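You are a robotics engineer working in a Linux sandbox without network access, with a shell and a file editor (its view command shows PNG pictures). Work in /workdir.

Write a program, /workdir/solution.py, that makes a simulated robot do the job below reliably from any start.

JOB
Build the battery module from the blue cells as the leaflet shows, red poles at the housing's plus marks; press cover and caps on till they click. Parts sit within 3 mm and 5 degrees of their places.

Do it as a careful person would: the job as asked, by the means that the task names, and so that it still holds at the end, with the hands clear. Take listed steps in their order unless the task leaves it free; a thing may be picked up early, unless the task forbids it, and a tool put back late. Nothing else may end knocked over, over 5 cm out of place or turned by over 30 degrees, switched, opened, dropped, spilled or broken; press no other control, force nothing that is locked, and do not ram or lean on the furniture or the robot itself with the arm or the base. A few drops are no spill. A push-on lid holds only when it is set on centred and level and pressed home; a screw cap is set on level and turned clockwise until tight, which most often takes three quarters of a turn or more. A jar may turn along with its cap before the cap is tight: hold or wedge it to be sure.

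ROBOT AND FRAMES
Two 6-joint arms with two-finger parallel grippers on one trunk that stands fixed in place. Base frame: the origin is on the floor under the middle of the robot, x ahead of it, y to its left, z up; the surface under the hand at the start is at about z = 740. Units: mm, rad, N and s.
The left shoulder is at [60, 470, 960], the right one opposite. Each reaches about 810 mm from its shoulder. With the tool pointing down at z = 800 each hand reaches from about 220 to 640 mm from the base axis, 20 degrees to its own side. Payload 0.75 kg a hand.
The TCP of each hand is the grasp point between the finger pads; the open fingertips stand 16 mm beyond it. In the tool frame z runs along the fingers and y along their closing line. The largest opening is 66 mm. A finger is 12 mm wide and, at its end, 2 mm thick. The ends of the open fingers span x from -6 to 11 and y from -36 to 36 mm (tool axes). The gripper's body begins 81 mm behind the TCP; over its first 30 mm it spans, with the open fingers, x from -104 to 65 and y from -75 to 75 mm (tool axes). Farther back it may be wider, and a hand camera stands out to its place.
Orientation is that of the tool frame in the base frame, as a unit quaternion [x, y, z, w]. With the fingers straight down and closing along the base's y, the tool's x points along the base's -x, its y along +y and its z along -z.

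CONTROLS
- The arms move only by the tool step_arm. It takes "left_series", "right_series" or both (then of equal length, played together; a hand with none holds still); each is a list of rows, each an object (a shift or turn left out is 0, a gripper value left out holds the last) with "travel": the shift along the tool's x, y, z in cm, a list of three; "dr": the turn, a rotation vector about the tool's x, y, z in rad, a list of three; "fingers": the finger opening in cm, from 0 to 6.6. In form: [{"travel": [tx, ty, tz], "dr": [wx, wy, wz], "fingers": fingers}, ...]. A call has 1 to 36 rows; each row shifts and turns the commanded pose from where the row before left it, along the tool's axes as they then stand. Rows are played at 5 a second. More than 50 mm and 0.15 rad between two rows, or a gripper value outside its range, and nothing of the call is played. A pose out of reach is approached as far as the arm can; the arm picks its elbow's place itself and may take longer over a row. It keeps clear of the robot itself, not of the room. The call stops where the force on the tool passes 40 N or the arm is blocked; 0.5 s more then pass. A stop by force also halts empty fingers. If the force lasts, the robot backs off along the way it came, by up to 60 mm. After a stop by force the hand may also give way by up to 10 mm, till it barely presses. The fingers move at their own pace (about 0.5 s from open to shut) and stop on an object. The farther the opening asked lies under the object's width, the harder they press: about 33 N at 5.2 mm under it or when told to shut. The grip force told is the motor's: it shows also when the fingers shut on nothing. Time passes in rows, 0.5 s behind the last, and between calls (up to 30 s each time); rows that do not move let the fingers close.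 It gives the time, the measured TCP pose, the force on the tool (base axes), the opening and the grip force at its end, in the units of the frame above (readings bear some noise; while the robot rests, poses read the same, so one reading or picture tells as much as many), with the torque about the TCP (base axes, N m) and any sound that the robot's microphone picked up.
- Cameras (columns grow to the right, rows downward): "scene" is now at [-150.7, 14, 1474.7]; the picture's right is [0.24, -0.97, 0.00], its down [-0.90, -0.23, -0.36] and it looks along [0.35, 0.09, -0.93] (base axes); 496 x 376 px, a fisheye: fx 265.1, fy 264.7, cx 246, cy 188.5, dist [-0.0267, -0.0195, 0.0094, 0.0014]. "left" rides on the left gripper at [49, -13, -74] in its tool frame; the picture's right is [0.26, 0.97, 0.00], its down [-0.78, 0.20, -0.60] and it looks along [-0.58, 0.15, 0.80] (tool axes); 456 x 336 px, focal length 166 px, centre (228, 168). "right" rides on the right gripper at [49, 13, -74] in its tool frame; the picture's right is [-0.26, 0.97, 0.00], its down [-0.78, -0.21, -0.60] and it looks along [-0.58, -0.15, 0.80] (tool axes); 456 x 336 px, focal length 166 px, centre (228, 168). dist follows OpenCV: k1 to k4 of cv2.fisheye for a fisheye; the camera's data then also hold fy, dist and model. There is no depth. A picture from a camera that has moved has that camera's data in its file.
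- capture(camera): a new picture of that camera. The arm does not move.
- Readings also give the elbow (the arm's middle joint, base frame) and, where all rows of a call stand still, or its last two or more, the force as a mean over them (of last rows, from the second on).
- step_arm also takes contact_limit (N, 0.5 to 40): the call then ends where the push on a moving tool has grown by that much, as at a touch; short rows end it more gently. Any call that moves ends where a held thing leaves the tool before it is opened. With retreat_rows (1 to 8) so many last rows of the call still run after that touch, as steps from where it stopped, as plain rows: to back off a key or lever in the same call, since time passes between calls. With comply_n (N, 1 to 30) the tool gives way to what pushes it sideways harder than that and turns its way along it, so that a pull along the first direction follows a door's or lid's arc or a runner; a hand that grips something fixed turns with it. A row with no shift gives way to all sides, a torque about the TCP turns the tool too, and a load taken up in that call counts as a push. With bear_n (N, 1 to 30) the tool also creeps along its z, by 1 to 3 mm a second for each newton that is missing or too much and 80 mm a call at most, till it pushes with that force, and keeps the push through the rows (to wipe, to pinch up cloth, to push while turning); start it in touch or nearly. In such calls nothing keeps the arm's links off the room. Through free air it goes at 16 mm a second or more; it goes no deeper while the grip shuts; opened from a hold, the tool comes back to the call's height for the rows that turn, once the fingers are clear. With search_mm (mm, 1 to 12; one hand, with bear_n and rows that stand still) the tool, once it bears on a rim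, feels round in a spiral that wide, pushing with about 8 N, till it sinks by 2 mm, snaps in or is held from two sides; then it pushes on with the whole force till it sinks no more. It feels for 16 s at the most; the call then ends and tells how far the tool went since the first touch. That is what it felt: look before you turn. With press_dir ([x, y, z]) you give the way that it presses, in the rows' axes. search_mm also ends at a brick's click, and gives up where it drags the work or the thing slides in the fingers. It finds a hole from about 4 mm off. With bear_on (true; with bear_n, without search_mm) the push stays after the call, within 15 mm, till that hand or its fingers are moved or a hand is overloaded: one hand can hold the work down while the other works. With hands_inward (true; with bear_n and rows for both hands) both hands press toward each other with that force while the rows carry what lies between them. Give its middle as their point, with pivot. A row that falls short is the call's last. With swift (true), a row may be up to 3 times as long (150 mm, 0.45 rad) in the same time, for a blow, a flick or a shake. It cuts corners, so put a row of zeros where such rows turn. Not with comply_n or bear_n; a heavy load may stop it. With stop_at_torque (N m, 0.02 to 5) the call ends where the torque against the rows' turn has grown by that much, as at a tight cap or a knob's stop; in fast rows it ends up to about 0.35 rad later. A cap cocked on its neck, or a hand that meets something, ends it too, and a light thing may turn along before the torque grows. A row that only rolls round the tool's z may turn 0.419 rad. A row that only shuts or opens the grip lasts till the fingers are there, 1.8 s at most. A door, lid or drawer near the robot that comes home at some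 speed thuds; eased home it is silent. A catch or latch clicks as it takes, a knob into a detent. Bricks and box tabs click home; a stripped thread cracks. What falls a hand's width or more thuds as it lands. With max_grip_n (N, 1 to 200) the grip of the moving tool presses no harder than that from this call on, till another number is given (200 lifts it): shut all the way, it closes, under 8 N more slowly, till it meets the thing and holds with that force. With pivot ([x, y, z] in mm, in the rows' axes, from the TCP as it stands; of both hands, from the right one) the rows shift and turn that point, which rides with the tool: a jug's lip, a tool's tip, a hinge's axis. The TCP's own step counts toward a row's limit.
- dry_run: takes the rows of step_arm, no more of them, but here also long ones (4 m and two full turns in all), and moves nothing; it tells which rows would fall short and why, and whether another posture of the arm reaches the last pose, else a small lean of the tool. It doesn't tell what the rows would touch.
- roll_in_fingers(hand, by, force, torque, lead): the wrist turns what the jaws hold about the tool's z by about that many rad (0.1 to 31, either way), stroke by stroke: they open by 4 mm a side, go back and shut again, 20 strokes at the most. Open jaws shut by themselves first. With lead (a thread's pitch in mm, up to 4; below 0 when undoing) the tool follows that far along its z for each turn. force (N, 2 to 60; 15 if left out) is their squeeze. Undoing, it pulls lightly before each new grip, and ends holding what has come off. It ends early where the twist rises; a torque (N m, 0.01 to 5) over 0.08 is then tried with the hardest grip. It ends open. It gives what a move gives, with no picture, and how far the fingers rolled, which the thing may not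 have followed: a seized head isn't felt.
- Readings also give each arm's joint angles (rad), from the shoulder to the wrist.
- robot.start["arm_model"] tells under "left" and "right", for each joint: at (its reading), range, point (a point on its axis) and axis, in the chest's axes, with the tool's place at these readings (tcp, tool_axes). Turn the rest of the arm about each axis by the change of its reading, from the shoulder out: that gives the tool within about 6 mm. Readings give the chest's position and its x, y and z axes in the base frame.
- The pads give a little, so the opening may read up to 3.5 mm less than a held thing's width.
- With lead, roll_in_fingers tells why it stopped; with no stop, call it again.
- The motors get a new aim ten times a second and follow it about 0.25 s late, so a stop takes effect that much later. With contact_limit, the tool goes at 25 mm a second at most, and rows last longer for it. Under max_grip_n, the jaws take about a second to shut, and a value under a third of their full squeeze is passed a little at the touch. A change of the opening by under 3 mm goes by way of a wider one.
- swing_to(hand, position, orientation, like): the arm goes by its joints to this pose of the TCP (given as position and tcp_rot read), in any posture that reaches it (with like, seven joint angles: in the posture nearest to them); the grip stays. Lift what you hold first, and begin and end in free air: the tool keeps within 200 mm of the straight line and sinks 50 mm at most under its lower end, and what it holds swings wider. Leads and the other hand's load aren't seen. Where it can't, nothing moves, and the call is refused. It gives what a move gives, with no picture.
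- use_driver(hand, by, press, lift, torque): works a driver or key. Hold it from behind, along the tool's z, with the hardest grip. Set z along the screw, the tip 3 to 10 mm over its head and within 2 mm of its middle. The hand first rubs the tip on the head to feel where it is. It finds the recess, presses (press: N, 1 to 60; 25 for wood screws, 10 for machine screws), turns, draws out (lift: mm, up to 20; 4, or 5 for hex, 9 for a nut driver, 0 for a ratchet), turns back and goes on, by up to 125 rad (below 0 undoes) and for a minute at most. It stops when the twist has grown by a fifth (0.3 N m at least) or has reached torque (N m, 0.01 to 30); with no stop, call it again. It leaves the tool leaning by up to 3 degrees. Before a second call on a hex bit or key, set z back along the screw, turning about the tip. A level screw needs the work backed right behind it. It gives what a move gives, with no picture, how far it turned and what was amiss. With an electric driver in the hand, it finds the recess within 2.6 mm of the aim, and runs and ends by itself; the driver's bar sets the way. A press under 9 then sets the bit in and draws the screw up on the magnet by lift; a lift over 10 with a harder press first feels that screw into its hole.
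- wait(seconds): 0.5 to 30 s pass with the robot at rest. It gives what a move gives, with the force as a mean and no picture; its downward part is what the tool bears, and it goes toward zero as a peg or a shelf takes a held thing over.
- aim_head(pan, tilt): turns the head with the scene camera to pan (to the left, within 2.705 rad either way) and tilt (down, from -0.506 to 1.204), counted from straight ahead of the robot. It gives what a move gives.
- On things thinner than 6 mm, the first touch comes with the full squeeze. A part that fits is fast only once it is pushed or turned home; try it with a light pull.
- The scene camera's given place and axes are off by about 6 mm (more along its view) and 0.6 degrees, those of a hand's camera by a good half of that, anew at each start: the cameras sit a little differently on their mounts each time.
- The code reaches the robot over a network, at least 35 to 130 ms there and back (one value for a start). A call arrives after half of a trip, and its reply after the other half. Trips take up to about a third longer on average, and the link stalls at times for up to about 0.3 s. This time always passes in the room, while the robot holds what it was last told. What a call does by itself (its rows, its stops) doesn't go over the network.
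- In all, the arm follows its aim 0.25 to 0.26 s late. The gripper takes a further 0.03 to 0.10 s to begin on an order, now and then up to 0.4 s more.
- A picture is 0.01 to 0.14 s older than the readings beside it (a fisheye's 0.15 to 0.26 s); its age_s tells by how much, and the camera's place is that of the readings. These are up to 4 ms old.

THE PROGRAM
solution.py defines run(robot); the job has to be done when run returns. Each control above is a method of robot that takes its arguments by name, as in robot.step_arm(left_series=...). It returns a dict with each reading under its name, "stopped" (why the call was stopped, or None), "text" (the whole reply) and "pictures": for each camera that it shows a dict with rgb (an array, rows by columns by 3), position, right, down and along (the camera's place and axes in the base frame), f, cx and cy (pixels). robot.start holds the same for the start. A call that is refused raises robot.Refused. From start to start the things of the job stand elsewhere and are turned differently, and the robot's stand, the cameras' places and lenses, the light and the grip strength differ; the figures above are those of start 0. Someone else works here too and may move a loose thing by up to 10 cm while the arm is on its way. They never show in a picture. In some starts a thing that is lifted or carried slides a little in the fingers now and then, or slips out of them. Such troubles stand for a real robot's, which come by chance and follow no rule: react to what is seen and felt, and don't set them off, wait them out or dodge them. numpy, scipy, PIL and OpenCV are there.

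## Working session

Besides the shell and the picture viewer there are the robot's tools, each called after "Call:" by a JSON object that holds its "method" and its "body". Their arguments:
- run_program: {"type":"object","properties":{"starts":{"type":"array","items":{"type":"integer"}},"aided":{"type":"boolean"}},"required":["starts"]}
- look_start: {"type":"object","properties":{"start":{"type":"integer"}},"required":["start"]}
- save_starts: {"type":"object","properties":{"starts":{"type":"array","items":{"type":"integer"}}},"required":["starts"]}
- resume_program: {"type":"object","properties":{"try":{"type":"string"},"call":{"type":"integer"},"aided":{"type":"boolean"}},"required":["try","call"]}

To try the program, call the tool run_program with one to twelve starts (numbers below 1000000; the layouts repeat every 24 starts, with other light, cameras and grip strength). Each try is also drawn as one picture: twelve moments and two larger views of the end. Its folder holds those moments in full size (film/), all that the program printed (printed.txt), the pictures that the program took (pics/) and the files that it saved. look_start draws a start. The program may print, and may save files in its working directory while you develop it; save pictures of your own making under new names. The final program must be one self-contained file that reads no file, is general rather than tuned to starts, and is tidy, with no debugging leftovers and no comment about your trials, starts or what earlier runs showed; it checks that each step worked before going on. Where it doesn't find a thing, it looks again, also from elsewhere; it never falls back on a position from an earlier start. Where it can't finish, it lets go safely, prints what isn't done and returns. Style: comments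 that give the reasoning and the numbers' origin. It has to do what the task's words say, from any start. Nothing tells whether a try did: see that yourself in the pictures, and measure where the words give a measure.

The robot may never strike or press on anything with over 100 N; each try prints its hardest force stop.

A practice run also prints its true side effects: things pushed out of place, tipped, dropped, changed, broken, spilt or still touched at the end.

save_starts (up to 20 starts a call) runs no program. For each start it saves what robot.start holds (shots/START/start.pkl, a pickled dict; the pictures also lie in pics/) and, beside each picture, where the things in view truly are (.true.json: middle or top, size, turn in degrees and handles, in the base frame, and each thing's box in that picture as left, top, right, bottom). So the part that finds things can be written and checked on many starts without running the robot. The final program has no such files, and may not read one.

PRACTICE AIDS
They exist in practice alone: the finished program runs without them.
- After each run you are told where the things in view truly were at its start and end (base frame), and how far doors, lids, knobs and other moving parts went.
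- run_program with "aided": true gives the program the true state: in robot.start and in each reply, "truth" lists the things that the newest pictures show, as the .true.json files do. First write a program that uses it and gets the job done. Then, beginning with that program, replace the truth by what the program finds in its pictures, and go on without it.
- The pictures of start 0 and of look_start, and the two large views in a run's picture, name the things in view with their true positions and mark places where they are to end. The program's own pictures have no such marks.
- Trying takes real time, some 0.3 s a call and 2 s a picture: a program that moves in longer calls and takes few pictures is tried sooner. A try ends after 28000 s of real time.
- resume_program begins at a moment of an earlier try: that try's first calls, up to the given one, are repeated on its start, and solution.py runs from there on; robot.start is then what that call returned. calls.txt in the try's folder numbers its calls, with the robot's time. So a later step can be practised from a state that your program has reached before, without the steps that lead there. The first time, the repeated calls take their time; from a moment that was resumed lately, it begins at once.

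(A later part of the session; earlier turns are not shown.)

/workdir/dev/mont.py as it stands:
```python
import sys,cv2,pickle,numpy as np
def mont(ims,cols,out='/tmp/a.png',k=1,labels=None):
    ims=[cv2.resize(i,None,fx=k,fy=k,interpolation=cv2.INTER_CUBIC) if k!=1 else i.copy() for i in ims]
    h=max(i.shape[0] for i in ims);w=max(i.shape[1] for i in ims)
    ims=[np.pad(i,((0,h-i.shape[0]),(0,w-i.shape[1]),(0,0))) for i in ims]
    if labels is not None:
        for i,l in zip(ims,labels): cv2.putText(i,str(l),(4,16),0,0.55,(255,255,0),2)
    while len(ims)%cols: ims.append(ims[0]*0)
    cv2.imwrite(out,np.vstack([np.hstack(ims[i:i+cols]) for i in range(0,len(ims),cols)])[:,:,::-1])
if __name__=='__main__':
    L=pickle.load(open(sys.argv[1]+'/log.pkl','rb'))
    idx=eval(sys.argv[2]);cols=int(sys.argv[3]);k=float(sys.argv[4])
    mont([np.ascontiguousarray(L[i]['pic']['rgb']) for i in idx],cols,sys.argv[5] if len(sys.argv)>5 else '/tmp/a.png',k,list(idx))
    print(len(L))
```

```bash
cd /workdir/dev; cat models0.py fit2.py; cat ../solution.py
```

```text
from vis0 import *
D=dict(pitch=28.6,cell_h=88,cell_x=13,cell_y=29,pole_y=17,pad_x=11.5,pad_y0=5.5,pad_y1=28,pad_h=1,col_r=6,col_h=3,stud_r=2.5,cell_top=101,side_x=9,side_z0=66,side_z1=85,
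 h_x=118.5,h_y=32.5,wall=2.5,wall_h=42,blk_x=87,blk_y=29,blk_x1=116,h_top=94,div_t=.75,div_h=42,floor=3,mark_r=12.5,mark_z=21,mark_p=28.6,
 pl_x=127,pl_y=52,
 c_x=118.5,c_y=29,c_t=3,hole_r=5,cs_x=100,cs_y=17,cm_r=12,cm_x=101,cm_y=14,cc_r=6,cc_h=2,c_top=18,cs_r=2.5,peg_x=71,peg_r=1.5,peg_h=10,ch_p=28.6,ch_y=17,
 s_x=22.5,s_y=6.5,s_t=2,s_hx=14.3,s_hr=3.3,s_bx=5,s_top=11,s_bx2=4,
 v_x=83,v_y=29,v_h=16,v_t=2,tr_x=41,tr_w=23,tr_a=20,tr_b=20,
 cap_r=8,cap_h=20)
pm=lambda a:(-a,a)
def cell(d):
    H=d['cell_h'];S=[(box(pm(d['cell_x']),pm(d['cell_y']),(0,H)),BLUE),(box(pm(d['side_x']),(-d['cell_y']-.1,-20),(d['side_z0'],d['side_z1'])),RED)]
    for s,c,m in((-1,RED,METAL),(1,BLACK,COPPER)):
        S+=[(box(pm(d['pad_x']),(s*d['pad_y0'],s*d['pad_y1']),(H-1,H+d['pad_h'])),c),
            (disc(0,s*d['pole_y'],d['col_r'],(H,H+d['col_h'])),m),(disc(0,s*d['pole_y'],d['stud_r'],(H,d['cell_top']),8),METAL)]
    return S
def housing(d):
    X,Y,w=d['h_x'],d['h_y'],d['wall']
    S=[(box(pm(X),pm(Y),(0,d['floor'])),BLACK),(box(pm(d['pl_x']),pm(d['pl_y']),(-6,0)),METAL)]
    for s in(-1,1):
        S+=[(box(pm(X),(s*Y,s*(Y-w)),(0,d['wall_h'])),BLACK),(box((s*d['blk_x'],s*d['blk_x1']),pm(d['blk_y']),(0,d['h_top'])),METAL)]
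    for k in range(-2,3): S.append((box((k*d['pitch']-d['div_t'],k*d['pitch']+d['div_t']),pm(Y-1),(0,d['div_h'])),BLACK))
    for k in range(6): S.append((disc((k-2.5)*d['mark_p'],d['mark_z'],d['mark_r'],(-Y-.1,-Y+.5),24)[:,[0,2,1]],WHITE if k%2 else RED))
    return S
def carrier(d):
    t=d['c_t'];S=[(box(pm(d['c_x']),pm(d['c_y']),(0,t)),CREAM)]
    for k in range(6):
        for s in(-1,1): S.append((disc((k-2.5)*d['ch_p'],s*d['ch_y'],d['hole_r'],(-.01,t+.01)),HOLE))
    for s,c in((-1,RED),(1,BLACK)):
        S+=[(disc(s*d['cm_x'],d['cm_y'],d['cm_r'],(t-1,t+.1),24),c),(disc(s*d['cs_x'],-d['cs_y'],d['cc_r'],(1,t+d['cc_h'])),METAL),
            (disc(s*d['cs_x'],-d['cs_y'],d['cs_r'],(1,d['c_top']),8),METAL),(disc(s*d['peg_x'],0,d['peg_r'],(1,d['peg_h']),8),CREAM)]
    return S
def strap(d,c=COPPER):
    t=d['s_t'];y=pm(d['s_y'])
    return [(box(pm(d['s_x']),y,(0,t)),c),(np.vstack([box(pm(d['s_bx']),y,(1,)),box(pm(d['s_bx2']),y,(d['s_top'],))]),c)]+[(disc(s*d['s_hx'],0,d['s_hr'],(-.01,t+.01)),HOLE) for s in(-1,1)]
def cover(d):
    X,Y,H,t=d['v_x'],d['v_y'],d['v_h'],d['v_t'];S=[(box(pm(X),pm(Y),(H-t,H)),ORANGE)]
    for s in(-1,1):
        S+=[(box(pm(X),(s*Y,s*(Y-t)),(0,H-.5)),ORANGE),(np.array([(s*x,s*y,z) for x,y in((d['tr_x']-d['tr_w'],-d['tr_a']),(d['tr_x']+d['tr_w'],-d['tr_a']),(d['tr_x'],d['tr_b'])) for z in(H-1,H+.1)]),YELLOW)]
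    return S
def cap(d,c=RED): return [(disc(0,0,d['cap_r'],(0,d['cap_h']),20),c)]
BUILD={'blue cell':cell,'module housing':housing,'busbar carrier':carrier,'copper strap':strap,'silver strap':lambda d:strap(d,METAL),'busbar cover':cover,'red pole cap':cap,'black pole cap':lambda d:cap(d,BLACK)}
def truth_pose(t):
    return frame(Rot.from_euler('z',t['yaw'],degrees=True).as_matrix(),[t['centre'][0],t['centre'][1],t['foot_top_z'][0]])
TABLE=Model([(box((230,900),(-500,900),(700,740)),MAT)])
def finger_solids(s):
    a=np.array([(10.5,.1,12.1),(10.5,.6,12.1),(.5,.1,12.1),(.5,.6,12.1),(-25.5,7.2,-60),(22,7.2,-60),(19.7,22.5,-35),(-17,22.5,-35),(22,22.5,-60),(-25,22.5,-60)])
    b=np.array([(x,y,z) for x in(-25,24) for y,z in((10,-32),(30,-35),(50,-48),(70,-66),(5,-70))],float)
    return [(a*[1,s,1],FINGER),(b*[1,s,1],FINGER)]
FING=[Model(finger_solids(s)) for s in(-1,1)]
def fingers(C,gap):
    return [(m,inv(C)@frame(p=(0,s*gap/2,0))) for m,s in zip(FING,(-1,1))]
def rough_classes(rgb):
    c=cv2.GaussianBlur(rgb.astype(np.float32),(0,0),.8)+8;r,g,b=np.log(c).transpose(2,0,1)
    sg=lambda x:1/(1+np.exp(-x))
    mat=sg((g-r-.13)/.04)*sg((g-b-.03)/.03)*sg((g-3.9)/.1)
    blue=sg((b-r-.4)/.08)*sg((b-g-.2)/.06)
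    warm=sg((r-b-.35)/.08)*sg((r-g)/.05)
    dark=sg((4.1-np.maximum(np.maximum(r,g),b))/.15)
    pale=np.clip(1-mat-blue-warm-dark,0,1)
    out=np.zeros((13,)+r.shape,np.float32)
    for k,v in {MAT:mat+.3*pale,BLUE:blue,RED:warm,BLACK:dark,METAL:pale,COPPER:warm,CREAM:pale,ORANGE:warm,YELLOW:warm,WHITE:pale,FINGER:dark}.items(): out[k]=v
    return out
def coarse_cam(v,C,world,gap):
    cls=rough_classes(v.rgb)
    for span,n,tr,blur in((9,11,0,3),(2,5,4,1.5),(1,5,2,1)):
        sc=[(m,inv(v.pose)@T) for m,T in world]+fingers(C,gap)
        uv=np.stack(np.meshgrid(np.arange(1,v.w,2.),np.arange(1,v.h,2.)),-1).reshape(-1,2);d=v.rays(uv)
        T,P,_,W=cast(sc,d)
        fm=cv2.resize((P==FINGER).reshape(v.h//2,-1).astype(np.float32),(v.w,v.h))
        lab=P.reshape(v.h//2,-1).astype(np.uint8)
        near=(cv2.dilate(lab,np.ones((5,5)))!=cv2.erode(lab,np.ones((5,5)))).ravel()
        i=np.nonzero(near&(P!=FINGER)&(P!=OTHER))[0];i=np.random.default_rng(0).permutation(i)[:1200]
        X=apply(C,d[i]*T[i,None]);lab=P[i]
        S=np.stack([cv2.GaussianBlur(c*(1-fm)+.55*fm,(0,0),blur) for c in cls])
        a=np.radians(np.linspace(-span,span,n));t=(-tr,0,tr) if tr else (0,)
        G=np.stack(np.meshgrid(t,t,t,a,a,a),-1).reshape(-1,6)
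        R=Rot.from_rotvec(G[:,3:]).as_matrix()
        best=[]
        for j in range(0,len(G),500):
            Y=(X[None]-G[j:j+500,None,:3])@R[j:j+500]
            u=v.project(apply(inv(C),Y)).round().astype(int);ins=(u>=0).all(-1)&(u[...,0]<v.w)&(u[...,1]<v.h)
            best.append(np.where(ins,S[lab[None],u[...,1].clip(0,v.h-1),u[...,0].clip(0,v.w-1)],.55).mean(1))
        best=np.concatenate(best);v.pose=v.pose@inv(C)@twist(G[best.argmax()])@C
    return best.max()
def measure2(view,E,reach):
    if not hasattr(view,'cls'): view.cls=rough_classes(view.rgb)
    s=np.arange(-reach-2,reach+2.1,.5)
    uv,nr=E['uv'],E['n'];tg=np.c_[nr[:,1],-nr[:,0]]
    G=(uv[:,None]+s[None,:,None]*nr[:,None]).astype(np.float32)
    prof=sum(cv2.remap(view.img,G+(k*tg[:,None]).astype(np.float32),None,cv2.INTER_LINEAR,borderMode=cv2.BORDER_REPLICATE) for k in(-1,0,1))/3
    g=np.linalg.norm(prof[:,3:]-prof[:,:-3],axis=2);sg=(s[3:]+s[:-3])/2
    def lk(lab,o):
        u=(uv[:,None]+(sg[None,1:-1,None]+o)*nr[:,None]).round().astype(int)
        return np.where((lab==OTHER)[:,None],.5,view.cls[lab[:,None],u[...,1].clip(0,view.h-1),u[...,0].clip(0,view.w-1)])
    comp=(.15+lk(E['a'],-2))*(.15+lk(E['b'],2))
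    peak=(g[:,1:-1]>=g[:,2:])&(g[:,1:-1]>g[:,:-2])
    sc=np.where(peak,np.sqrt(g[:,1:-1]),0)*np.exp(-.5*(sg[1:-1]/reach)**2)*comp
    j=sc.argmax(1)+1;k=np.arange(len(j))
    a,b,c=g[k,j-1],g[k,j],g[k,j+1]
    off=sg[j]+.25*(a-c)/np.minimum(a-2*b+c,-1e-6)
    return np.clip(off,-reach-2,reach+2),np.where(sc.max(1)>0,np.clip((b-6)/25,0,1)*np.minimum(comp[k,j-1],1),0)
import pickle,sys
from prep2 import *
import models0
from mont import mont
D.update(t_x=115,t_y=113.5,t_h=6,pk_x=85,pk_y=70,pk_ox=17.5,pk_oy=33.5,pk_w=2.5,pk_h=26,
 r_x=90,r_w=5,r_y0=-38,r_y1=42,r_h=12,rb_y0=34,rb_y1=40,rb_h=4,
 cl_x0=96,cl_x1=126,cl_y0=32,cl_y1=46,cl_h=12,ce_x0=118,ce_x1=130,ce_y=26,ce_h=14,
 lb_y=22,lb_z0=18,lb_z1=66,l_x=215,l_y=100,l_h=290,l_y2=200)
c0,h0=models0.cell,models0.housing
def cell(d): return c0(d)+[(box((5,d['cell_x']+.1),pm(d['lb_y']),(d['lb_z0'],d['lb_z1'])),METAL)]
def housing(d):
    S=h0(d)
    for s in(-1,1):
        S.append((box((s*d['ce_x0'],s*d['ce_x1']),pm(d['ce_y']),(0,d['ce_h'])),YELLOW))
        for t in(-1,1): S.append((box((s*d['cl_x0'],s*d['cl_x1']),(t*d['cl_y0'],t*d['cl_y1']),(0,d['cl_h'])),YELLOW))
    return S
def tray(d):
    S=[(box(pm(d['t_x']),pm(d['t_y']),(0,d['t_h'])),METAL)];a,b,w,z=d['pk_ox'],d['pk_oy'],d['pk_w'],(1,d['pk_h'])
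    for x in(-d['pk_x'],0,d['pk_x']):
        for y in pm(d['pk_y']):
            for s in(-1,1): S+=[(box((x+s*a,x+s*(a-w)),(y-b,y+b),z),METAL),(box((x-a,x+a),(y+s*b,y+s*(b-w)),z),METAL)]
    return S
def rack(d): return [(box((s*d['r_x']-d['r_w'],s*d['r_x']+d['r_w']),(d['r_y0'],d['r_y1']),(0,d['r_h'])),METAL) for s in(-1,1)]+[(box(pm(d['r_x']),(d['rb_y0'],d['rb_y1']),(0,d['rb_h'])),METAL)]
def leaflet(d): return [(np.array([(x,y,z) for x in pm(d['l_x']) for y,z in((0,0),(d['l_y'],d['l_h']),(d['l_y2'],0))]),WHITE)]
BUILD.update({'blue cell':cell,'module housing':housing,'tray':tray,'rack':rack,'leaflet':leaflet})
if __name__=='__main__':
    d=[]
    for s,lf in((4,(30,150,-8)),(14,(35,180,1))):
        S=pickle.load(open(f'p2_{s}.pkl','rb'));H=[t for t in S['things'] if 'hous' in t['name']][0]['T']
        th=[t for t in S['things'] if not t['tilt']]
        th+=[dict(name='tray',T=H@frame(p=(-305,-20,-6))),dict(name='rack',T=H@frame(p=(300,92,-6))),dict(name='leaflet',T=H@frame(Rot.from_euler('z',lf[2],degrees=True).as_matrix(),(lf[0],lf[1]+40,-6)))]
        for t in th: t['T0']=t['T'].copy()
        ps=[]
        for p in S['pics']:
            if p['res']<.45 and p['n']>250 and (not ps or np.linalg.norm(p['pose'][:3,3]-ps[-1]['pose'][:3,3])>40):
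                p['v']=View(p['pic']);p['v'].pose=p['pose'];ps.append(p)
        d.append(dict(things=th,pics=ps));print(len(ps))
    pickle.dump((d,D),open('f2.pkl','wb'))
    M={n:Model(b(D)) for n,b in BUILD.items()};ims=[]
    for S in d:
      for p in S['pics'][::3][:6]:
        v=p['v'];sc=[(M[t['name']],inv(v.pose)@t['T']) for t in S['things']]+[(TABLE,inv(v.pose))]+fingers(p['C'],p['gap'])
        ims.append(overlay(v,sc,range(len(sc)-3),k=2))
    mont(ims,3,k=.62)
import sys; sys.path.insert(0,'/workdir/dev')
from ex import *
SURVEY=[(370,140,980,-15,8),(330,110,970,-125,-5),(470,250,980,-90,10),(520,110,980,-50,28),(600,230,1020,-15,22),(560,330,1020,110,-8),(540,450,1020,0,0),(350,400,990,20,-12),(300,300,990,-140,-15)]
def run(robot):
    e=Ex(robot)
    e.rep=lambda *a:None
    e.cap=e.cap
    for side,g in(('left',1),('right',-1)):
        e.go(side,[220,g*560,1080],Rz(g*30)@DOWN)
    e.r=robot.aim_head(pan=0.05,tilt=0.85);e.cap('scene')
    for side,g in(('left',1),('right',-1)):
        Q=q6(e.r,side);home=Q.copy();p,R=pose(e.r,side);e.swing(side,p,R)
        def mv(q):
            nonlocal Q,p,R
            rw=[];n=int(np.abs(q-Q).max()/.1+np.linalg.norm(fk(side,q)[0]-p)/60)+1
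            for f in np.arange(1,n+1)/n:
                p1,R1=fk(side,Q+f*(q-Q));rw+=rows(p,R,p1,R1);p,R=p1,R1
            rw+=[{}]*2
            for i in range(0,len(rw),36): e.r=robot.step_arm(**{side+'_series':rw[i:i+36]})
            Q=q
            if e.r['stopped']: print(side,q,e.r['stopped'])
        for x,y,z,yaw,tilt in SURVEY:
            mv(ik(side,np.array([x,g*y,z],float),Rz(g*yaw)@Ry(-tilt)@DOWN)[0]);e.cap(side)
        mv(home)
    e.save()
```

```bash
cd /workdir/dev; cat prep2.py fitall.py em.py em2.py ex.py ortho.py lay.py mont.py; python3 lay.py | head -80
```

```text
import pickle,sys,time
from models0 import *
from kin import CAM,pose,q6,fk
np.set_printoptions(precision=2,suppress=True,linewidth=160)
D.update(pickle.load(open('fit1.pkl','rb'))[1]);D.update(div_t=.5,pitch=30,ch_p=30,mark_p=30,s_bx=4.4,s_bx2=4.3,c_top=18,cap_r=7.8,cap_h=19.8,v_t=2.5,peg_r=2)
M={n:Model(b(D)) for n,b in BUILD.items()}
def fit_mount(views,C0):
    G=np.stack(np.meshgrid(np.arange(-9,9.1,1),np.arange(-9,9.1,1),np.arange(-12,12.1,2)),-1).reshape(-1,3);score=0
    for v,gap in views[::3]:
        sc=fingers(C0,gap);lum=cv2.GaussianBlur(np.log(v.rgb.astype(np.float32).max(2)+20),(0,0),1.2)
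        for i in(0,1):
            E=edge_points(v,sc,i,step=4);ok=(E['a']!=E['b'])&(E['P'][:,2]>-10)
            n=(E['n']*np.where(E['a']==FINGER,1,-1)[:,None])[ok]
            uv=v.project(apply(sc[i][1],E['P'][ok])[None]-(G@C0[:3,:3])[:,None])
            f=lambda u:cv2.remap(lum,u.astype(np.float32),None,cv2.INTER_LINEAR,borderMode=cv2.BORDER_REPLICATE)
            score=score+np.clip(f(uv+1.5*n)-f(uv-1.5*n),-.3,.4).sum(1)
    C=C0.copy();C[:3,3]+=G[score.argmax()]
    for reach in(3,2,2,2):
        H=np.zeros((3,3));g=np.zeros(3)
        for v,gap in views:
            sc=fingers(C,gap)
            for i in(0,1):
                E=edge_points(v,sc,i);ok=(E['a']!=E['b'])&(E['P'][:,2]>-22);E={a:b[ok] for a,b in E.items()}
                off,w=measure(v,E,reach);Pc=apply(sc[i][1],E['P']);n=E['n'];z=Pc[:,2:]
                J=-np.c_[n*v.f/z,-(n*v.f*Pc[:,:2]).sum(1,keepdims=True)/z**2]@C[:3,:3].T
                ww=w/(1+(off/(reach/3))**2);H+=J.T@(J*ww[:,None]);g+=J.T@(ww*off)
        C[:3,3]+=np.linalg.solve(H,g)
    return C
def fine(v,C,things,gap,tool,reaches=(5,4,3,2,2)):
    Ci=inv(C)
    for reach in reaches:
        sc=[(M[t['name']],inv(v.pose)@t['T']) for t in things]+[(TABLE,inv(v.pose))]+fingers(C,gap)
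        H=np.diag(1/np.array([8,8,8,.1,.1,.1])**2);g=-H@untwist(inv(tool)@v.pose@Ci);rr=[]
        for i,t in enumerate(things):
            if t['tilt']: continue
            E=edge_points(v,sc,i);ok=(E['a']!=FINGER)&(E['b']!=FINGER);E={a:b[ok] for a,b in E.items()}
            if ok.sum()<5: continue
            off,w=measure2(v,E,reach);Pc=apply(sc[i][1],E['P']);n=E['n'];z=Pc[:,2:]
            G=np.c_[n*v.f/z,-(n*v.f*Pc[:,:2]).sum(1,keepdims=True)/z**2];Gt=G@Ci[:3,:3]
            J=np.c_[-Gt,-np.cross(apply(C,Pc),Gt)];ww=w/(1+(off/(reach/3))**2)/4
            H+=J.T@(J*ww[:,None]);g+=J.T@(ww*off);rr.append(off[w>.4])
        v.pose=v.pose@Ci@twist(np.linalg.solve(H,g))@C
    rr=np.concatenate(rr) if rr else np.array([9.])
    return np.median(np.abs(rr)) if len(rr) else 9,len(rr),np.linalg.inv(H)
if __name__=='__main__':
  for s in map(int,sys.argv[1:]):
    L=pickle.load(open(f'../runs/007_start{s}/log.pkl','rb'))
    things=[]
    for l in L:
        for t in l['truth']:
            if t['name'] in BUILD and not any(np.linalg.norm(np.subtract(t['centre'],u['centre']))<4 for u in things): things.append(t)
    for t in things: t['T']=truth_pose(t)
    world=[(M[t['name']],t['T']) for t in things if t['tilt']<20]+[(TABLE,np.eye(4))]
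    pics=[]
    for side in('left','right'):
        C0=frame(Rot.from_matrix(CAM[side][1]).as_matrix(),CAM[side][0])
        ls=[l for l in L if l['cam']==side]
        C=fit_mount([(View(l['pic']),l['r'][side+'_finger_gap']) for l in ls],C0);print(s,side,'mount',C[:3,3]-C0[:3,3])
        for i,l in enumerate(ls):
            v=View(l['pic']);p,R=pose(l['r'],side);tool=frame(R,p);v.pose=tool@C;gap=l['r'][side+'_finger_gap']
            sc=coarse_cam(v,C,world,gap)
            res,n,cov=fine(v,C,things,gap,tool)
            e=untwist(inv(tool)@v.pose@inv(C));print(s,i,round(sc,2),'%.2f'%res,n,e[:3],np.degrees(e[3:]),np.sqrt(np.diag(cov))[:3],flush=True)
            pics.append(dict(pic=l['pic'],pose=v.pose,C=C,tool=tool,gap=gap,r=l['r'],side=side,i=i,res=res,n=n,cov=cov))
    pickle.dump(dict(things=things,pics=pics,s=s),open(f'p2_{s}.pkl','wb'))
import pickle,sys,os
from models0 import *
np.set_printoptions(precision=2,suppress=True,linewidth=160)
src,dst,reaches=sys.argv[1],sys.argv[2],eval(sys.argv[3])
d=pickle.load(open(src,'rb'))
if isinstance(d,tuple): d,D1=d; D.update(D1)
D.update(eval(sys.argv[4]) if len(sys.argv)>4 else {})
names=list(D);D0=dict(D)
vs=lambda n,D:np.vstack([p for p,_ in BUILD[n](D)])
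for S in d:
    for t in S['things']: t.setdefault('T',truth_pose(t))
    S.setdefault('fs',{'left':0.,'right':0.})
for reach,free in reaches:
    M={n:Model(b(D)) for n,b in BUILD.items()}
    dV={n:np.array([(vs(n,{**D,k:D[k]+.01})-M[n].verts)/.01 for k in names]) for n in BUILD}
    nd=len(names);ix=nd+1
    for S in d:
        S['ix']={'left':ix,'right':ix+1};ix+=2
        for t in S['things']: t['ix']=ix;ix+=6
        for p in S['pics']: p['ix']=ix;ix+=6
    H=np.zeros((ix,ix));g=np.zeros(ix);stat={}
    def prior(i,sd,val):
        i=np.atleast_1d(i);H[i,i]+=1/np.square(sd);g[i]+=val/np.square(sd)
    for S in d:
        for side in('left','right'): prior(S['ix'][side],.03 if free>1 else 1e-6,S['fs'][side] if free>1 else 0)
        for t in S['things']: prior(t['ix']+np.arange(6),np.array([.3,.3,.1,1e-3,1e-3,.005])*(1 if free else .01),untwist(inv(truth_pose(t))@t['T']))
        for p in S['pics']:
            v=p['v'];Ci=inv(p['C']);prior(p['ix']+np.arange(6),np.array([5,5,5,.1,.1,.1]),untwist(inv(p['tool'])@v.pose@Ci))
            v.f=np.array([165.6,165.6])*(1+S['fs'][p['side']])
            sc=[(M[t['name']],inv(v.pose)@t['T']) for t in S['things']]+[(TABLE,inv(v.pose))]+fingers(p['C'],p['gap']);rr=[]
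            for i,t in enumerate(S['things']):
                E=edge_points(v,sc,i)
                ok=(E['a']!=FINGER)&(E['b']!=FINGER);E={a:b[ok] for a,b in E.items()}
                if ok.sum()<5: continue
                off,w=measure2(v,E,reach);X=sc[i][1];Pc=apply(X,E['P']);n=E['n'];z=Pc[:,2:]
                G=np.c_[n*v.f/z,-(n*v.f*Pc[:,:2]).sum(1,keepdims=True)/z**2]
                Go=G@X[:3,:3];Gt=G@Ci[:3,:3];Pt=apply(p['C'],Pc)
                dP=dV[t['name']][:,E['e'][:,0]]*(1-E['fr'])+dV[t['name']][:,E['e'][:,1]]*E['fr']
                rel=E['uv']-v.c
                J=np.c_[np.einsum('knc,nc->nk',dP,Go),((rel*n).sum(1)*(rel**2).sum(1)/165.6**2),(rel*n).sum(1),Go,np.cross(E['P'],Go),-Gt,-np.cross(Pt,Gt)]
                I=np.r_[np.arange(nd+1),S['ix'][p['side']],t['ix']+np.arange(6),p['ix']+np.arange(6)]
                ww=w/(1+(off/(reach/3))**2)/4
                H[np.ix_(I,I)]+=J.T@(J*ww[:,None]);g[I]-=J.T@(ww*off);rr.append(off[w>.4]);stat.setdefault(t['name'],[]).append(off[w>.4])
            p['res']=np.median(np.abs(np.concatenate(rr)))
    prior(np.arange(nd),1. if free else 1e-3,0);prior(nd,1e-6,0)
    dx=-np.linalg.solve(H,g)
    for i,k in enumerate(names): D[k]+=float(dx[i])
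    for S in d:
        for side in('left','right'): S['fs'][side]+=dx[S['ix'][side]]
        for t in S['things']: t['T']=t['T']@twist(dx[t['ix']:t['ix']+6])
        for p in S['pics']: p['v'].pose=p['v'].pose@inv(p['C'])@twist(dx[p['ix']:p['ix']+6])@p['C']
    print(reach,{k[:9]:round(float(np.median(np.abs(np.concatenate(v)))),2) for k,v in stat.items()})
sd=np.sqrt(np.diag(np.linalg.inv(H)))
print(' '.join(f'{k}={D[k]:.2f}'+('?' if sd[i]>.3 else '') for i,k in enumerate(names)))
for S in d:
    print({k:round(float(x),4) for k,x in S['fs'].items()})
    for p in S['pics']:
        e=untwist(inv(p['tool'])@p['v'].pose@inv(p['C']));print(p['i'],p['side'][0],'%.2f'%p['res'],e[:3],np.degrees(e[3:]))
pickle.dump((d,D),open(dst,'wb'))
import pickle,sys
from vis0 import *
from kin import *
np.set_printoptions(precision=2,suppress=True,linewidth=200)
from scipy.optimize import least_squares
def chain(side,q):
    g=SG[side];Z=np.array([0,0,1.]);Y=np.array([0,1.,0])
    P=[];A=[]
    R=rz(g*q[0]);P+=[SH[side],SH[side]];A+=[g*Z,R@Y]
    R=R@ry(q[1]);p=SH[side]+R@[59.5,0,300];P+=[p];A+=[R@Y]
    R=R@ry(q[2]);p=p+R@[0,0,300];P+=[p];A+=[g*R@Z]
    R=R@rz(g*q[3]);P+=[p];A+=[R@Y]
    R=R@ry(q[4]);P+=[p];A+=[g*R@Z]
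    R=R@rz(g*q[5])
    return np.array(P),np.array(A),frame(R,p+R@[0,0,199.75])
def jac(side,q):
    P,A,T=chain(side,q)
    return np.vstack([(np.cross(A,T[:3,3]-P)@T[:3,:3]).T,(A@T[:3,:3]).T]),T
def grav(side,q):
    P,A,T=chain(side,q)
    ms=[(0.79,P[1]+.7*(P[2]-P[1])),(0.32,P[2]+.35*(P[3]-P[2])),(0.41,P[2]+.85*(P[3]-P[2])),(0.115,apply(T,[0,0,-160])),(0.65,apply(T,[-10,0,-105]))]
    first=[1,2,3,4,5];tau=np.zeros(6)
    for (m,c),f in zip(ms,first):
        for j in range(f+1): tau[j]+=A[j]@np.cross(c-P[j],[0,0,-9.81*m])/1000
    return tau
if __name__=='__main__':
  for s in (4,1,5,8,14,29):
    S=pickle.load(open(f'p2_{s}.pkl','rb'))
    for side in('left','right'):
        ps=[p for p in S['pics'] if p['side']==side and p['res']<.5 and p['n']>100]
        A=[];b=[]
        for p in ps:
            q=q6(p['r'],side);J,T=jac(side,q);e=untwist(inv(p['tool'])@p['pose']@inv(p['C']))
            W=np.linalg.cholesky(np.linalg.inv(p['cov']*.5+np.diag([.3,.3,.3,.002,.002,.002])**2)).T
            tau=grav(side,q)
            X=np.c_[J,J[:,1:5]*tau[1:5],np.eye(6)]
            A.append(W@X);b.append(W@e);p['X']=X;p['e']=e;p['tau']=tau
        A=np.array(A);b=np.array(b);w=np.ones(len(A))
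        pr=np.diag(1/np.r_[[.05]*6,[.05]*4,[2,2,3,.01,.01,.01]])
        for it in range(10):
            x=np.linalg.lstsq(np.vstack([(A*w[:,None,None]).reshape(-1,A.shape[2]),pr]),np.r_[(b*w[:,None]).ravel(),np.zeros(len(pr))],rcond=None)[0]
            r=np.linalg.norm(A@x-b,axis=1);w=1/np.sqrt(1+(r/4)**2)
        print(s,side,len(ps),'chi',np.median(r).round(1),'off',np.degrees(x[:6]),'comp',np.degrees(x[6:10]),'tool',x[10:13],np.degrees(x[13:]))
        if len(sys.argv)>1 and s==int(sys.argv[1]):
            for p,rr in zip(ps,r):
                d=p['e']-p['X']@x;print('   ',p['i'],'%.1f'%rr,d[:3],np.degrees(d[3:]),'tau',p['tau'])
from em import *
data={}
for s in (4,1,5,8,14,29):
    S=pickle.load(open(f'p2_{s}.pkl','rb'));st=pickle.load(open(f'../runs/007_start{s}/steps.pkl','rb'))
    for side in('left','right'):
        sw=[x for x in st if x['side']==side and x['tag']=='wait']
        ps=[p for p in S['pics'] if p['side']==side]
        qprev=None
        for p,x in zip(ps,sw):
            q=q6(p['r'],side);p['q']=q
            qc=min(ik(side,x['p'],x['R']),key=lambda a:np.abs(a-q).max());p['qc']=qc
            p['dq']=q-qprev if qprev is not None else q*0;qprev=q
            p['J'],T=jac(side,q);p['e']=untwist(inv(p['tool'])@p['pose']@inv(p['C']));p['tau']=grav(side,q)
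            p['W']=np.linalg.cholesky(np.linalg.inv(p['cov']*.5+np.diag([.3,.3,.3,.002,.002,.002])**2)).T
            p['fkerr']=untwist(inv(T)@p['tool'])
        data[s,side]=[p for p in ps[:len(sw)] if p['res']<.5 and p['n']>100]
def fit(ps,feat):
    A=[];b=[]
    for p in ps:
        X,sd=feat(p);A.append(p['W']@X);b.append(p['W']@p['e'])
    A=np.array(A);b=np.array(b);w=np.ones(len(A));pr=np.diag(1/sd)
    for it in range(10):
        M=np.vstack([(A*w[:,None,None]).reshape(-1,A.shape[2]),pr]);y=np.r_[(b*w[:,None]).ravel(),np.zeros(len(pr))]
        x=np.linalg.lstsq(M,y,rcond=None)[0]
        r=np.linalg.norm(A@x-b,axis=1);w=1/np.sqrt(1+(r/4)**2)
    ev=(16*np.log(1+(r/4)**2)).sum()+((pr@x)**2).sum()+np.linalg.slogdet(M.T@M)[1]+2*np.log(sd).sum()
    return x,np.median(r),ev
base=lambda p:[(p['J'],[.04]*6),(np.eye(6),[2,1,4,.005,.005,.005])]
F={'none':lambda p:[],
 'comp':lambda p:[(p['J'][:,1:5]*p['tau'][1:5],[.003,.005,.02,.02])],
 'sgn':lambda p:[(p['J'][:,3:5]*np.tanh(p['tau'][3:5]/.03),[.01]*2)],
 'dir':lambda p:[(p['J']*np.sign(p['qc']-p['q']),[.005]*6)],
 'gain':lambda p:[(p['J']*(p['q']-[0,0,1.5,0,1.5,0]),[.02]*6)],
 'sin':lambda p:[(p['J']*np.sin(p['q']),[.01]*6),(p['J']*np.cos(p['q']),[.01]*6)],
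 'sin2':lambda p:[(p['J']*np.sin(2*p['q']),[.01]*6),(p['J']*np.cos(2*p['q']),[.01]*6)],
 'basep':lambda p:[(np.vstack([p['tool'][:3,:3].T,np.zeros((3,3))]),[3]*3)],
 'baser':lambda p:[(np.vstack([(np.cross(np.eye(3),p['tool'][:3,3]-SH[p['side']])@p['tool'][:3,:3]).T,p['tool'][:3,:3].T]),[.01]*3)],
}
def mk(names):
    def f(p):
        L=base(p)+sum((F[n](p) for n in names),[]);return np.hstack([a for a,b in L]),np.concatenate([b for a,b in L])
    return f
if __name__=='__main__':
    print('fkerr',np.array([p['fkerr'] for v in data.values() for p in v]).std(0)*[1,1,1,57,57,57])
    for names in eval(sys.argv[1]):
        R=[fit(ps,mk(names)) for ps in data.values()]
        print(names,np.array([r[1] for r in R]).round(1),round(sum(r[2] for r in R)))
        if len(sys.argv)>2:
            for k,r in zip(data,R): print(k,np.degrees(r[0][:6]),r[0][6:9],np.degrees(r[0][9:12]),'|',np.degrees(r[0][12:]))
import numpy as np,time,pickle
from kin import *
np.set_printoptions(precision=2,suppress=True,linewidth=160)
class Ex:
    def __init__(s,robot): s.robot=robot; s.r=robot.start; s.log=[]
    def rep(s,side,p,R,tag):
        p1,R1=pose(s.r,side)
        print(tag,side,'goal',np.array(p),'err',p1-p,np.degrees(Rot.from_matrix(R1@R.T).as_rotvec()),s.r['stopped'],s.r[side+'_ft_force'],'q',q6(s.r,side),'t',s.r['time_s'])
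    def go(s,side,p,R,**kw):
        p0,R0=pose(s.r,side)
        s.r=s.robot.step_arm(**{side+'_series':rows(p0,R0,np.array(p,float),R)},**kw)
        s.rep(side,p,R,'go')
    def swing(s,side,p,R,like=None):
        kw={} if like is None else {'like':q7(like)}
        try:
            s.r=s.robot.swing_to(hand=side,position=[float(x) for x in p],orientation=[float(x) for x in Rot.from_matrix(R).as_quat()],**kw)
        except s.robot.Refused as e:
            print('refused',p,e); return False
        s.rep(side,p,R,'swing'); return True
    def grip(s,side,w,**kw):
        s.r=s.robot.step_arm(**{side+'_series':[{'fingers':w/10}]},**kw)
        print('grip',w,s.r[side+'_finger_gap'],s.r[side+'_grip_force'])
    def cap(s,c):
        x=s.robot.capture(camera=c)
        s.log.append(dict(cam=c,pic=x['pictures'][c],r={k:v for k,v in s.r.items() if k not in('pictures','text')},truth=x.get('truth')))
        return x['pictures'][c]
    def save(s): pickle.dump(s.log,open('log.pkl','wb'))
from vis0 import *
from mont import mont
import pickle,glob,sys
def load(s): return pickle.load(open(glob.glob(f'/workdir/runs/01[01]_start{s}/log.pkl')[0],'rb'))
if __name__=='__main__':
    ims=[]
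    for s in eval(sys.argv[1]):
        v=View(load(s)[0]['pic'])
        X,Y=np.meshgrid(np.arange(1000,180,-2.5),np.arange(680,-620,-2.5),indexing='ij')
        uv=v.project(apply(inv(v.pose),np.stack([X,Y,X*0+740],-1))).astype(np.float32)
        im=cv2.remap(v.rgb,uv,None,cv2.INTER_CUBIC);cv2.putText(im,str(s),(4,320),0,.6,(255,255,0),2);ims.append(im)
    mont(ims,3)
import json,glob,numpy as np
def things(s):
    T=[]
    for f in sorted(glob.glob(f'/workdir/shots/{s}/pics/*.true.json')):
        for t in json.load(open(f))['things']:
            if not any(t['name']==u['name'] and np.linalg.norm(np.subtract(t['centre'],u['centre']))<4 for u in T): T.append(t)
    return T
if __name__=='__main__':
  for s in range(24):
    T=things(s);o=[]
    for t in T:
        x,y,z=t['centre'];d=[np.linalg.norm([x-60,y-g*470,z+200-960]) for g in(1,-1)]
        n=t['name']
        tag={'blue cell':'C','module housing':'H','busbar carrier':'K','copper strap':'s','silver strap':'S','busbar cover':'V','red pole cap':'r','black pole cap':'b'}.get(n,n)
        odd=(t['tilt']!=0) or (t['foot_top_z'][0] not in(740,746)) or (tag in 'sSrbV' and t['foot_top_z'][0]!=740)
        if tag in'HKV' or odd or min(d)>570 or x>570: o.append(f"{tag}({x:.0f},{y:.0f}|{t['yaw']:.0f}"+(f" t{t['tilt']} z{t['foot_top_z'][0]:.0f}-{t['foot_top_z'][1]:.0f}" if odd else'')+(f" d{min(d):.0f}" if min(d)>570 else'')+')')
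    print(s,len(T),' '.join(o))
import sys,cv2,pickle,numpy as np
def mont(ims,cols,out='/tmp/a.png',k=1,labels=None):
    ims=[cv2.resize(i,None,fx=k,fy=k,interpolation=cv2.INTER_CUBIC) if k!=1 else i.copy() for i in ims]
    h=max(i.shape[0] for i in ims);w=max(i.shape[1] for i in ims)
    ims=[np.pad(i,((0,h-i.shape[0]),(0,w-i.shape[1]),(0,0))) for i in ims]
    if labels is not None:
        for i,l in zip(ims,labels): cv2.putText(i,str(l),(4,16),0,0.55,(255,255,0),2)
    while len(ims)%cols: ims.append(ims[0]*0)
    cv2.imwrite(out,np.vstack([np.hstack(ims[i:i+cols]) for i in range(0,len(ims),cols)])[:,:,::-1])
if __name__=='__main__':
    L=pickle.load(open(sys.argv[1]+'/log.pkl','rb'))
    idx=eval(sys.argv[2]);cols=int(sys.argv[3]);k=float(sys.argv[4])
    mont([np.ascontiguousarray(L[i]['pic']['rgb']) for i in idx],cols,sys.argv[5] if len(sys.argv)>5 else '/tmp/a.png',k,list(idx))
    print(len(L))
0 16 C(395,269|-140 t8 z740-849) C(637,462|-175 d578) K(474,-289|-9 t5 z740-779) S(580,55|95 d665) V(274,-326|98) r(524,114|73 d585)
1 16 C(432,531|-78 t90 z740-766) C(648,301|-141 d613) C(653,405|-125 d597) K(577,-250|-90 t0 z752-770) s(598,-68|-116 d672) s(570,88|-127 d637) V(438,-245|-170)
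2 16 C(410,433|72 t90 z740-766) C(637,221|44 d629) C(642,327|16 t90 z740-766 d599) K(346,-142|-92 t1 z740-762) s(634,-376|76 d582) V(490,-377|-79)
3 16 C(602,336|-34) C(653,535|112 d597) K(581,-122|83 t0 z752-770 d627) s(616,152|92 d641) s(544,-116|-81 d600) V(464,-119|-83) b(607,250|33 d590) H(485,150|-90)
4 16 C(586,285|51) C(581,416|-33) K(411,-397|178 t3 z740-773) V(395,-254|88) r(557,-112|30 d613)
5 16 C(648,164|112 d664) C(573,292|-153) C(555,426|-136 t90 z740-766) K(577,-350|-90 t0 z752-770) V(313,-286|-91) r(609,-52|-88 d690)
6 16 C(282,392|20 t90 z740-766) C(613,419|-80) K(595,-54|95 t3 z740-771 d678) V(502,-211|92) r(733,331|67 d687)
7 16 C(245,228|-85 t90 z740-766) C(592,161|170 t90 z740-766 d615) C(639,227|-3 d629) C(589,341|98) K(554,-83|89 d628) s(602,-336|129) V(404,-247|-76)
8 16 C(608,154|-89 d633) C(614,459|21) K(331,-33|89) V(467,-197|-85)
9 16 C(394,438|94 t90 z740-766) C(589,60|47 d670) C(701,251|-167 d678) C(632,342|-79 d587) K(593,-257|-84 t0 z752-770 d574) s(606,-15|105 d711) V(391,-387|85)
10 16 C(687,192|-171 t90 z740-766 d686) C(684,297|176 d648) C(598,479|-79 t90 z740-766) K(398,-275|-162) s(588,-248|22 d573) V(663,-98|85 d709)
11 16 C(678,159|74 d693) C(638,239|110 d623) C(631,314|111 d593) K(577,-350|-90 t0 z752-770) s(572,14|-92 d686) s(606,-122|-180 d648) V(403,-305|-89)
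12 16 C(371,114|-159 t8 z740-848) C(321,264|-73 t6 z740-848) K(541,-327|90 t0 z752-770) s(633,-224|-100 d624) s(608,-163|-6 d628) V(388,-302|-107) r(397,-6|-85 d574)
13 16 C(342,115|-175 t90 z740-778) C(540,146|-120 t47 z739-828 d580) K(566,-319|-87 t0 z752-770) V(483,-252|-89) r(576,42|5 d670)
14 16 C(540,141|167 d583) C(619,255|155 d600) K(424,-445|5) s(686,-308|-65 d647) V(476,-245|-16)
15 16 C(245,408|-167 t90 z740-766) C(630,476|-19 d571) K(527,-200|-90 t0 z752-770) s(539,42|138 d643) V(332,-321|-56)
16 16 C(468,205|-91 t47 z739-828) K(502,-215|-93 t4 z740-775) S(552,110|-163 d610) V(425,-240|-90) r(513,7|-116 d648) H(435,49|-90)
17 16 C(365,430|-106 t90 z740-766) C(646,349|-145 t90 z740-766 d598) K(577,-350|-90 t0 z752-770) V(483,-347|-86) H(485,-50|-90 d598)
18 16 C(298,270|126 t90 z740-766) C(577,206|60 d582) C(659,300|-166 d623) K(607,-336|86 t0 z752-770) s(612,-37|91 d702) V(466,-341|-90) r(601,-130|-30 d639)
19 16 C(666,439|-1 d608) K(380,-494|1 t2 z740-761) V(507,-325|-89)
20 16 C(587,297|168 t90 z740-766) C(594,387|89) K(361,-351|-3) s(482,-72|18 d580) S(534,45|-158 d637) V(372,-208|-72)
21 16 C(586,261|-115) K(372,-236|76) s(556,-120|110 d607) S(579,106|93 d634) S(663,-132|98 d691) V(481,-144|-89)
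22 16 C(468,111|130 t30 z739-847) C(274,293|7 t90 z740-766) C(569,112|-10 t7 z740-848 d623) C(566,200|-90 d575) K(312,-345|-82) s(632,-77|36 d694) V(467,-300|-82) r(412,-8|28 d581)
23 16 C(593,179|-21 d608) C(635,299|88 d601) C(755,308|109 d714) K(335,-109|-90 t14 z740-772) s(602,-2|117 d716) S(589,-108|177 d641) V(475,-192|-87)
```

View /workdir/start0/pics/000_scene.png

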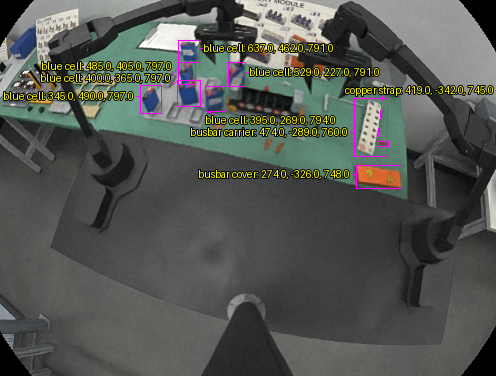

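```bash
cd /workdir/dev; python3 mont.py ../runs/011_start61 "[0,1,2,3,4,5,6,7,8,9,10,11]" 4 1 /tmp/a.png; python3 mont.py ../runs/006_start3 "range(12)" 4 1 /tmp/b.png; cat ../runs/011_start61/calls.txt | head -20
```

```text
19
27
1 2.8 s step_arm
2 5.2 s step_arm
3 6.5 s aim_head
4 6.6 s capture
5 7.4 s swing_to
6 12.9 s step_arm
7 13.0 s capture
8 17.8 s step_arm
9 17.9 s capture
10 20.8 s step_arm
11 20.9 s capture
12 24.3 s step_arm
13 24.4 s capture
14 27.1 s step_arm
15 27.2 s capture
16 32.6 s step_arm
17 32.8 s capture
18 38.6 s step_arm
19 38.7 s capture
20 42.1 s step_arm
```

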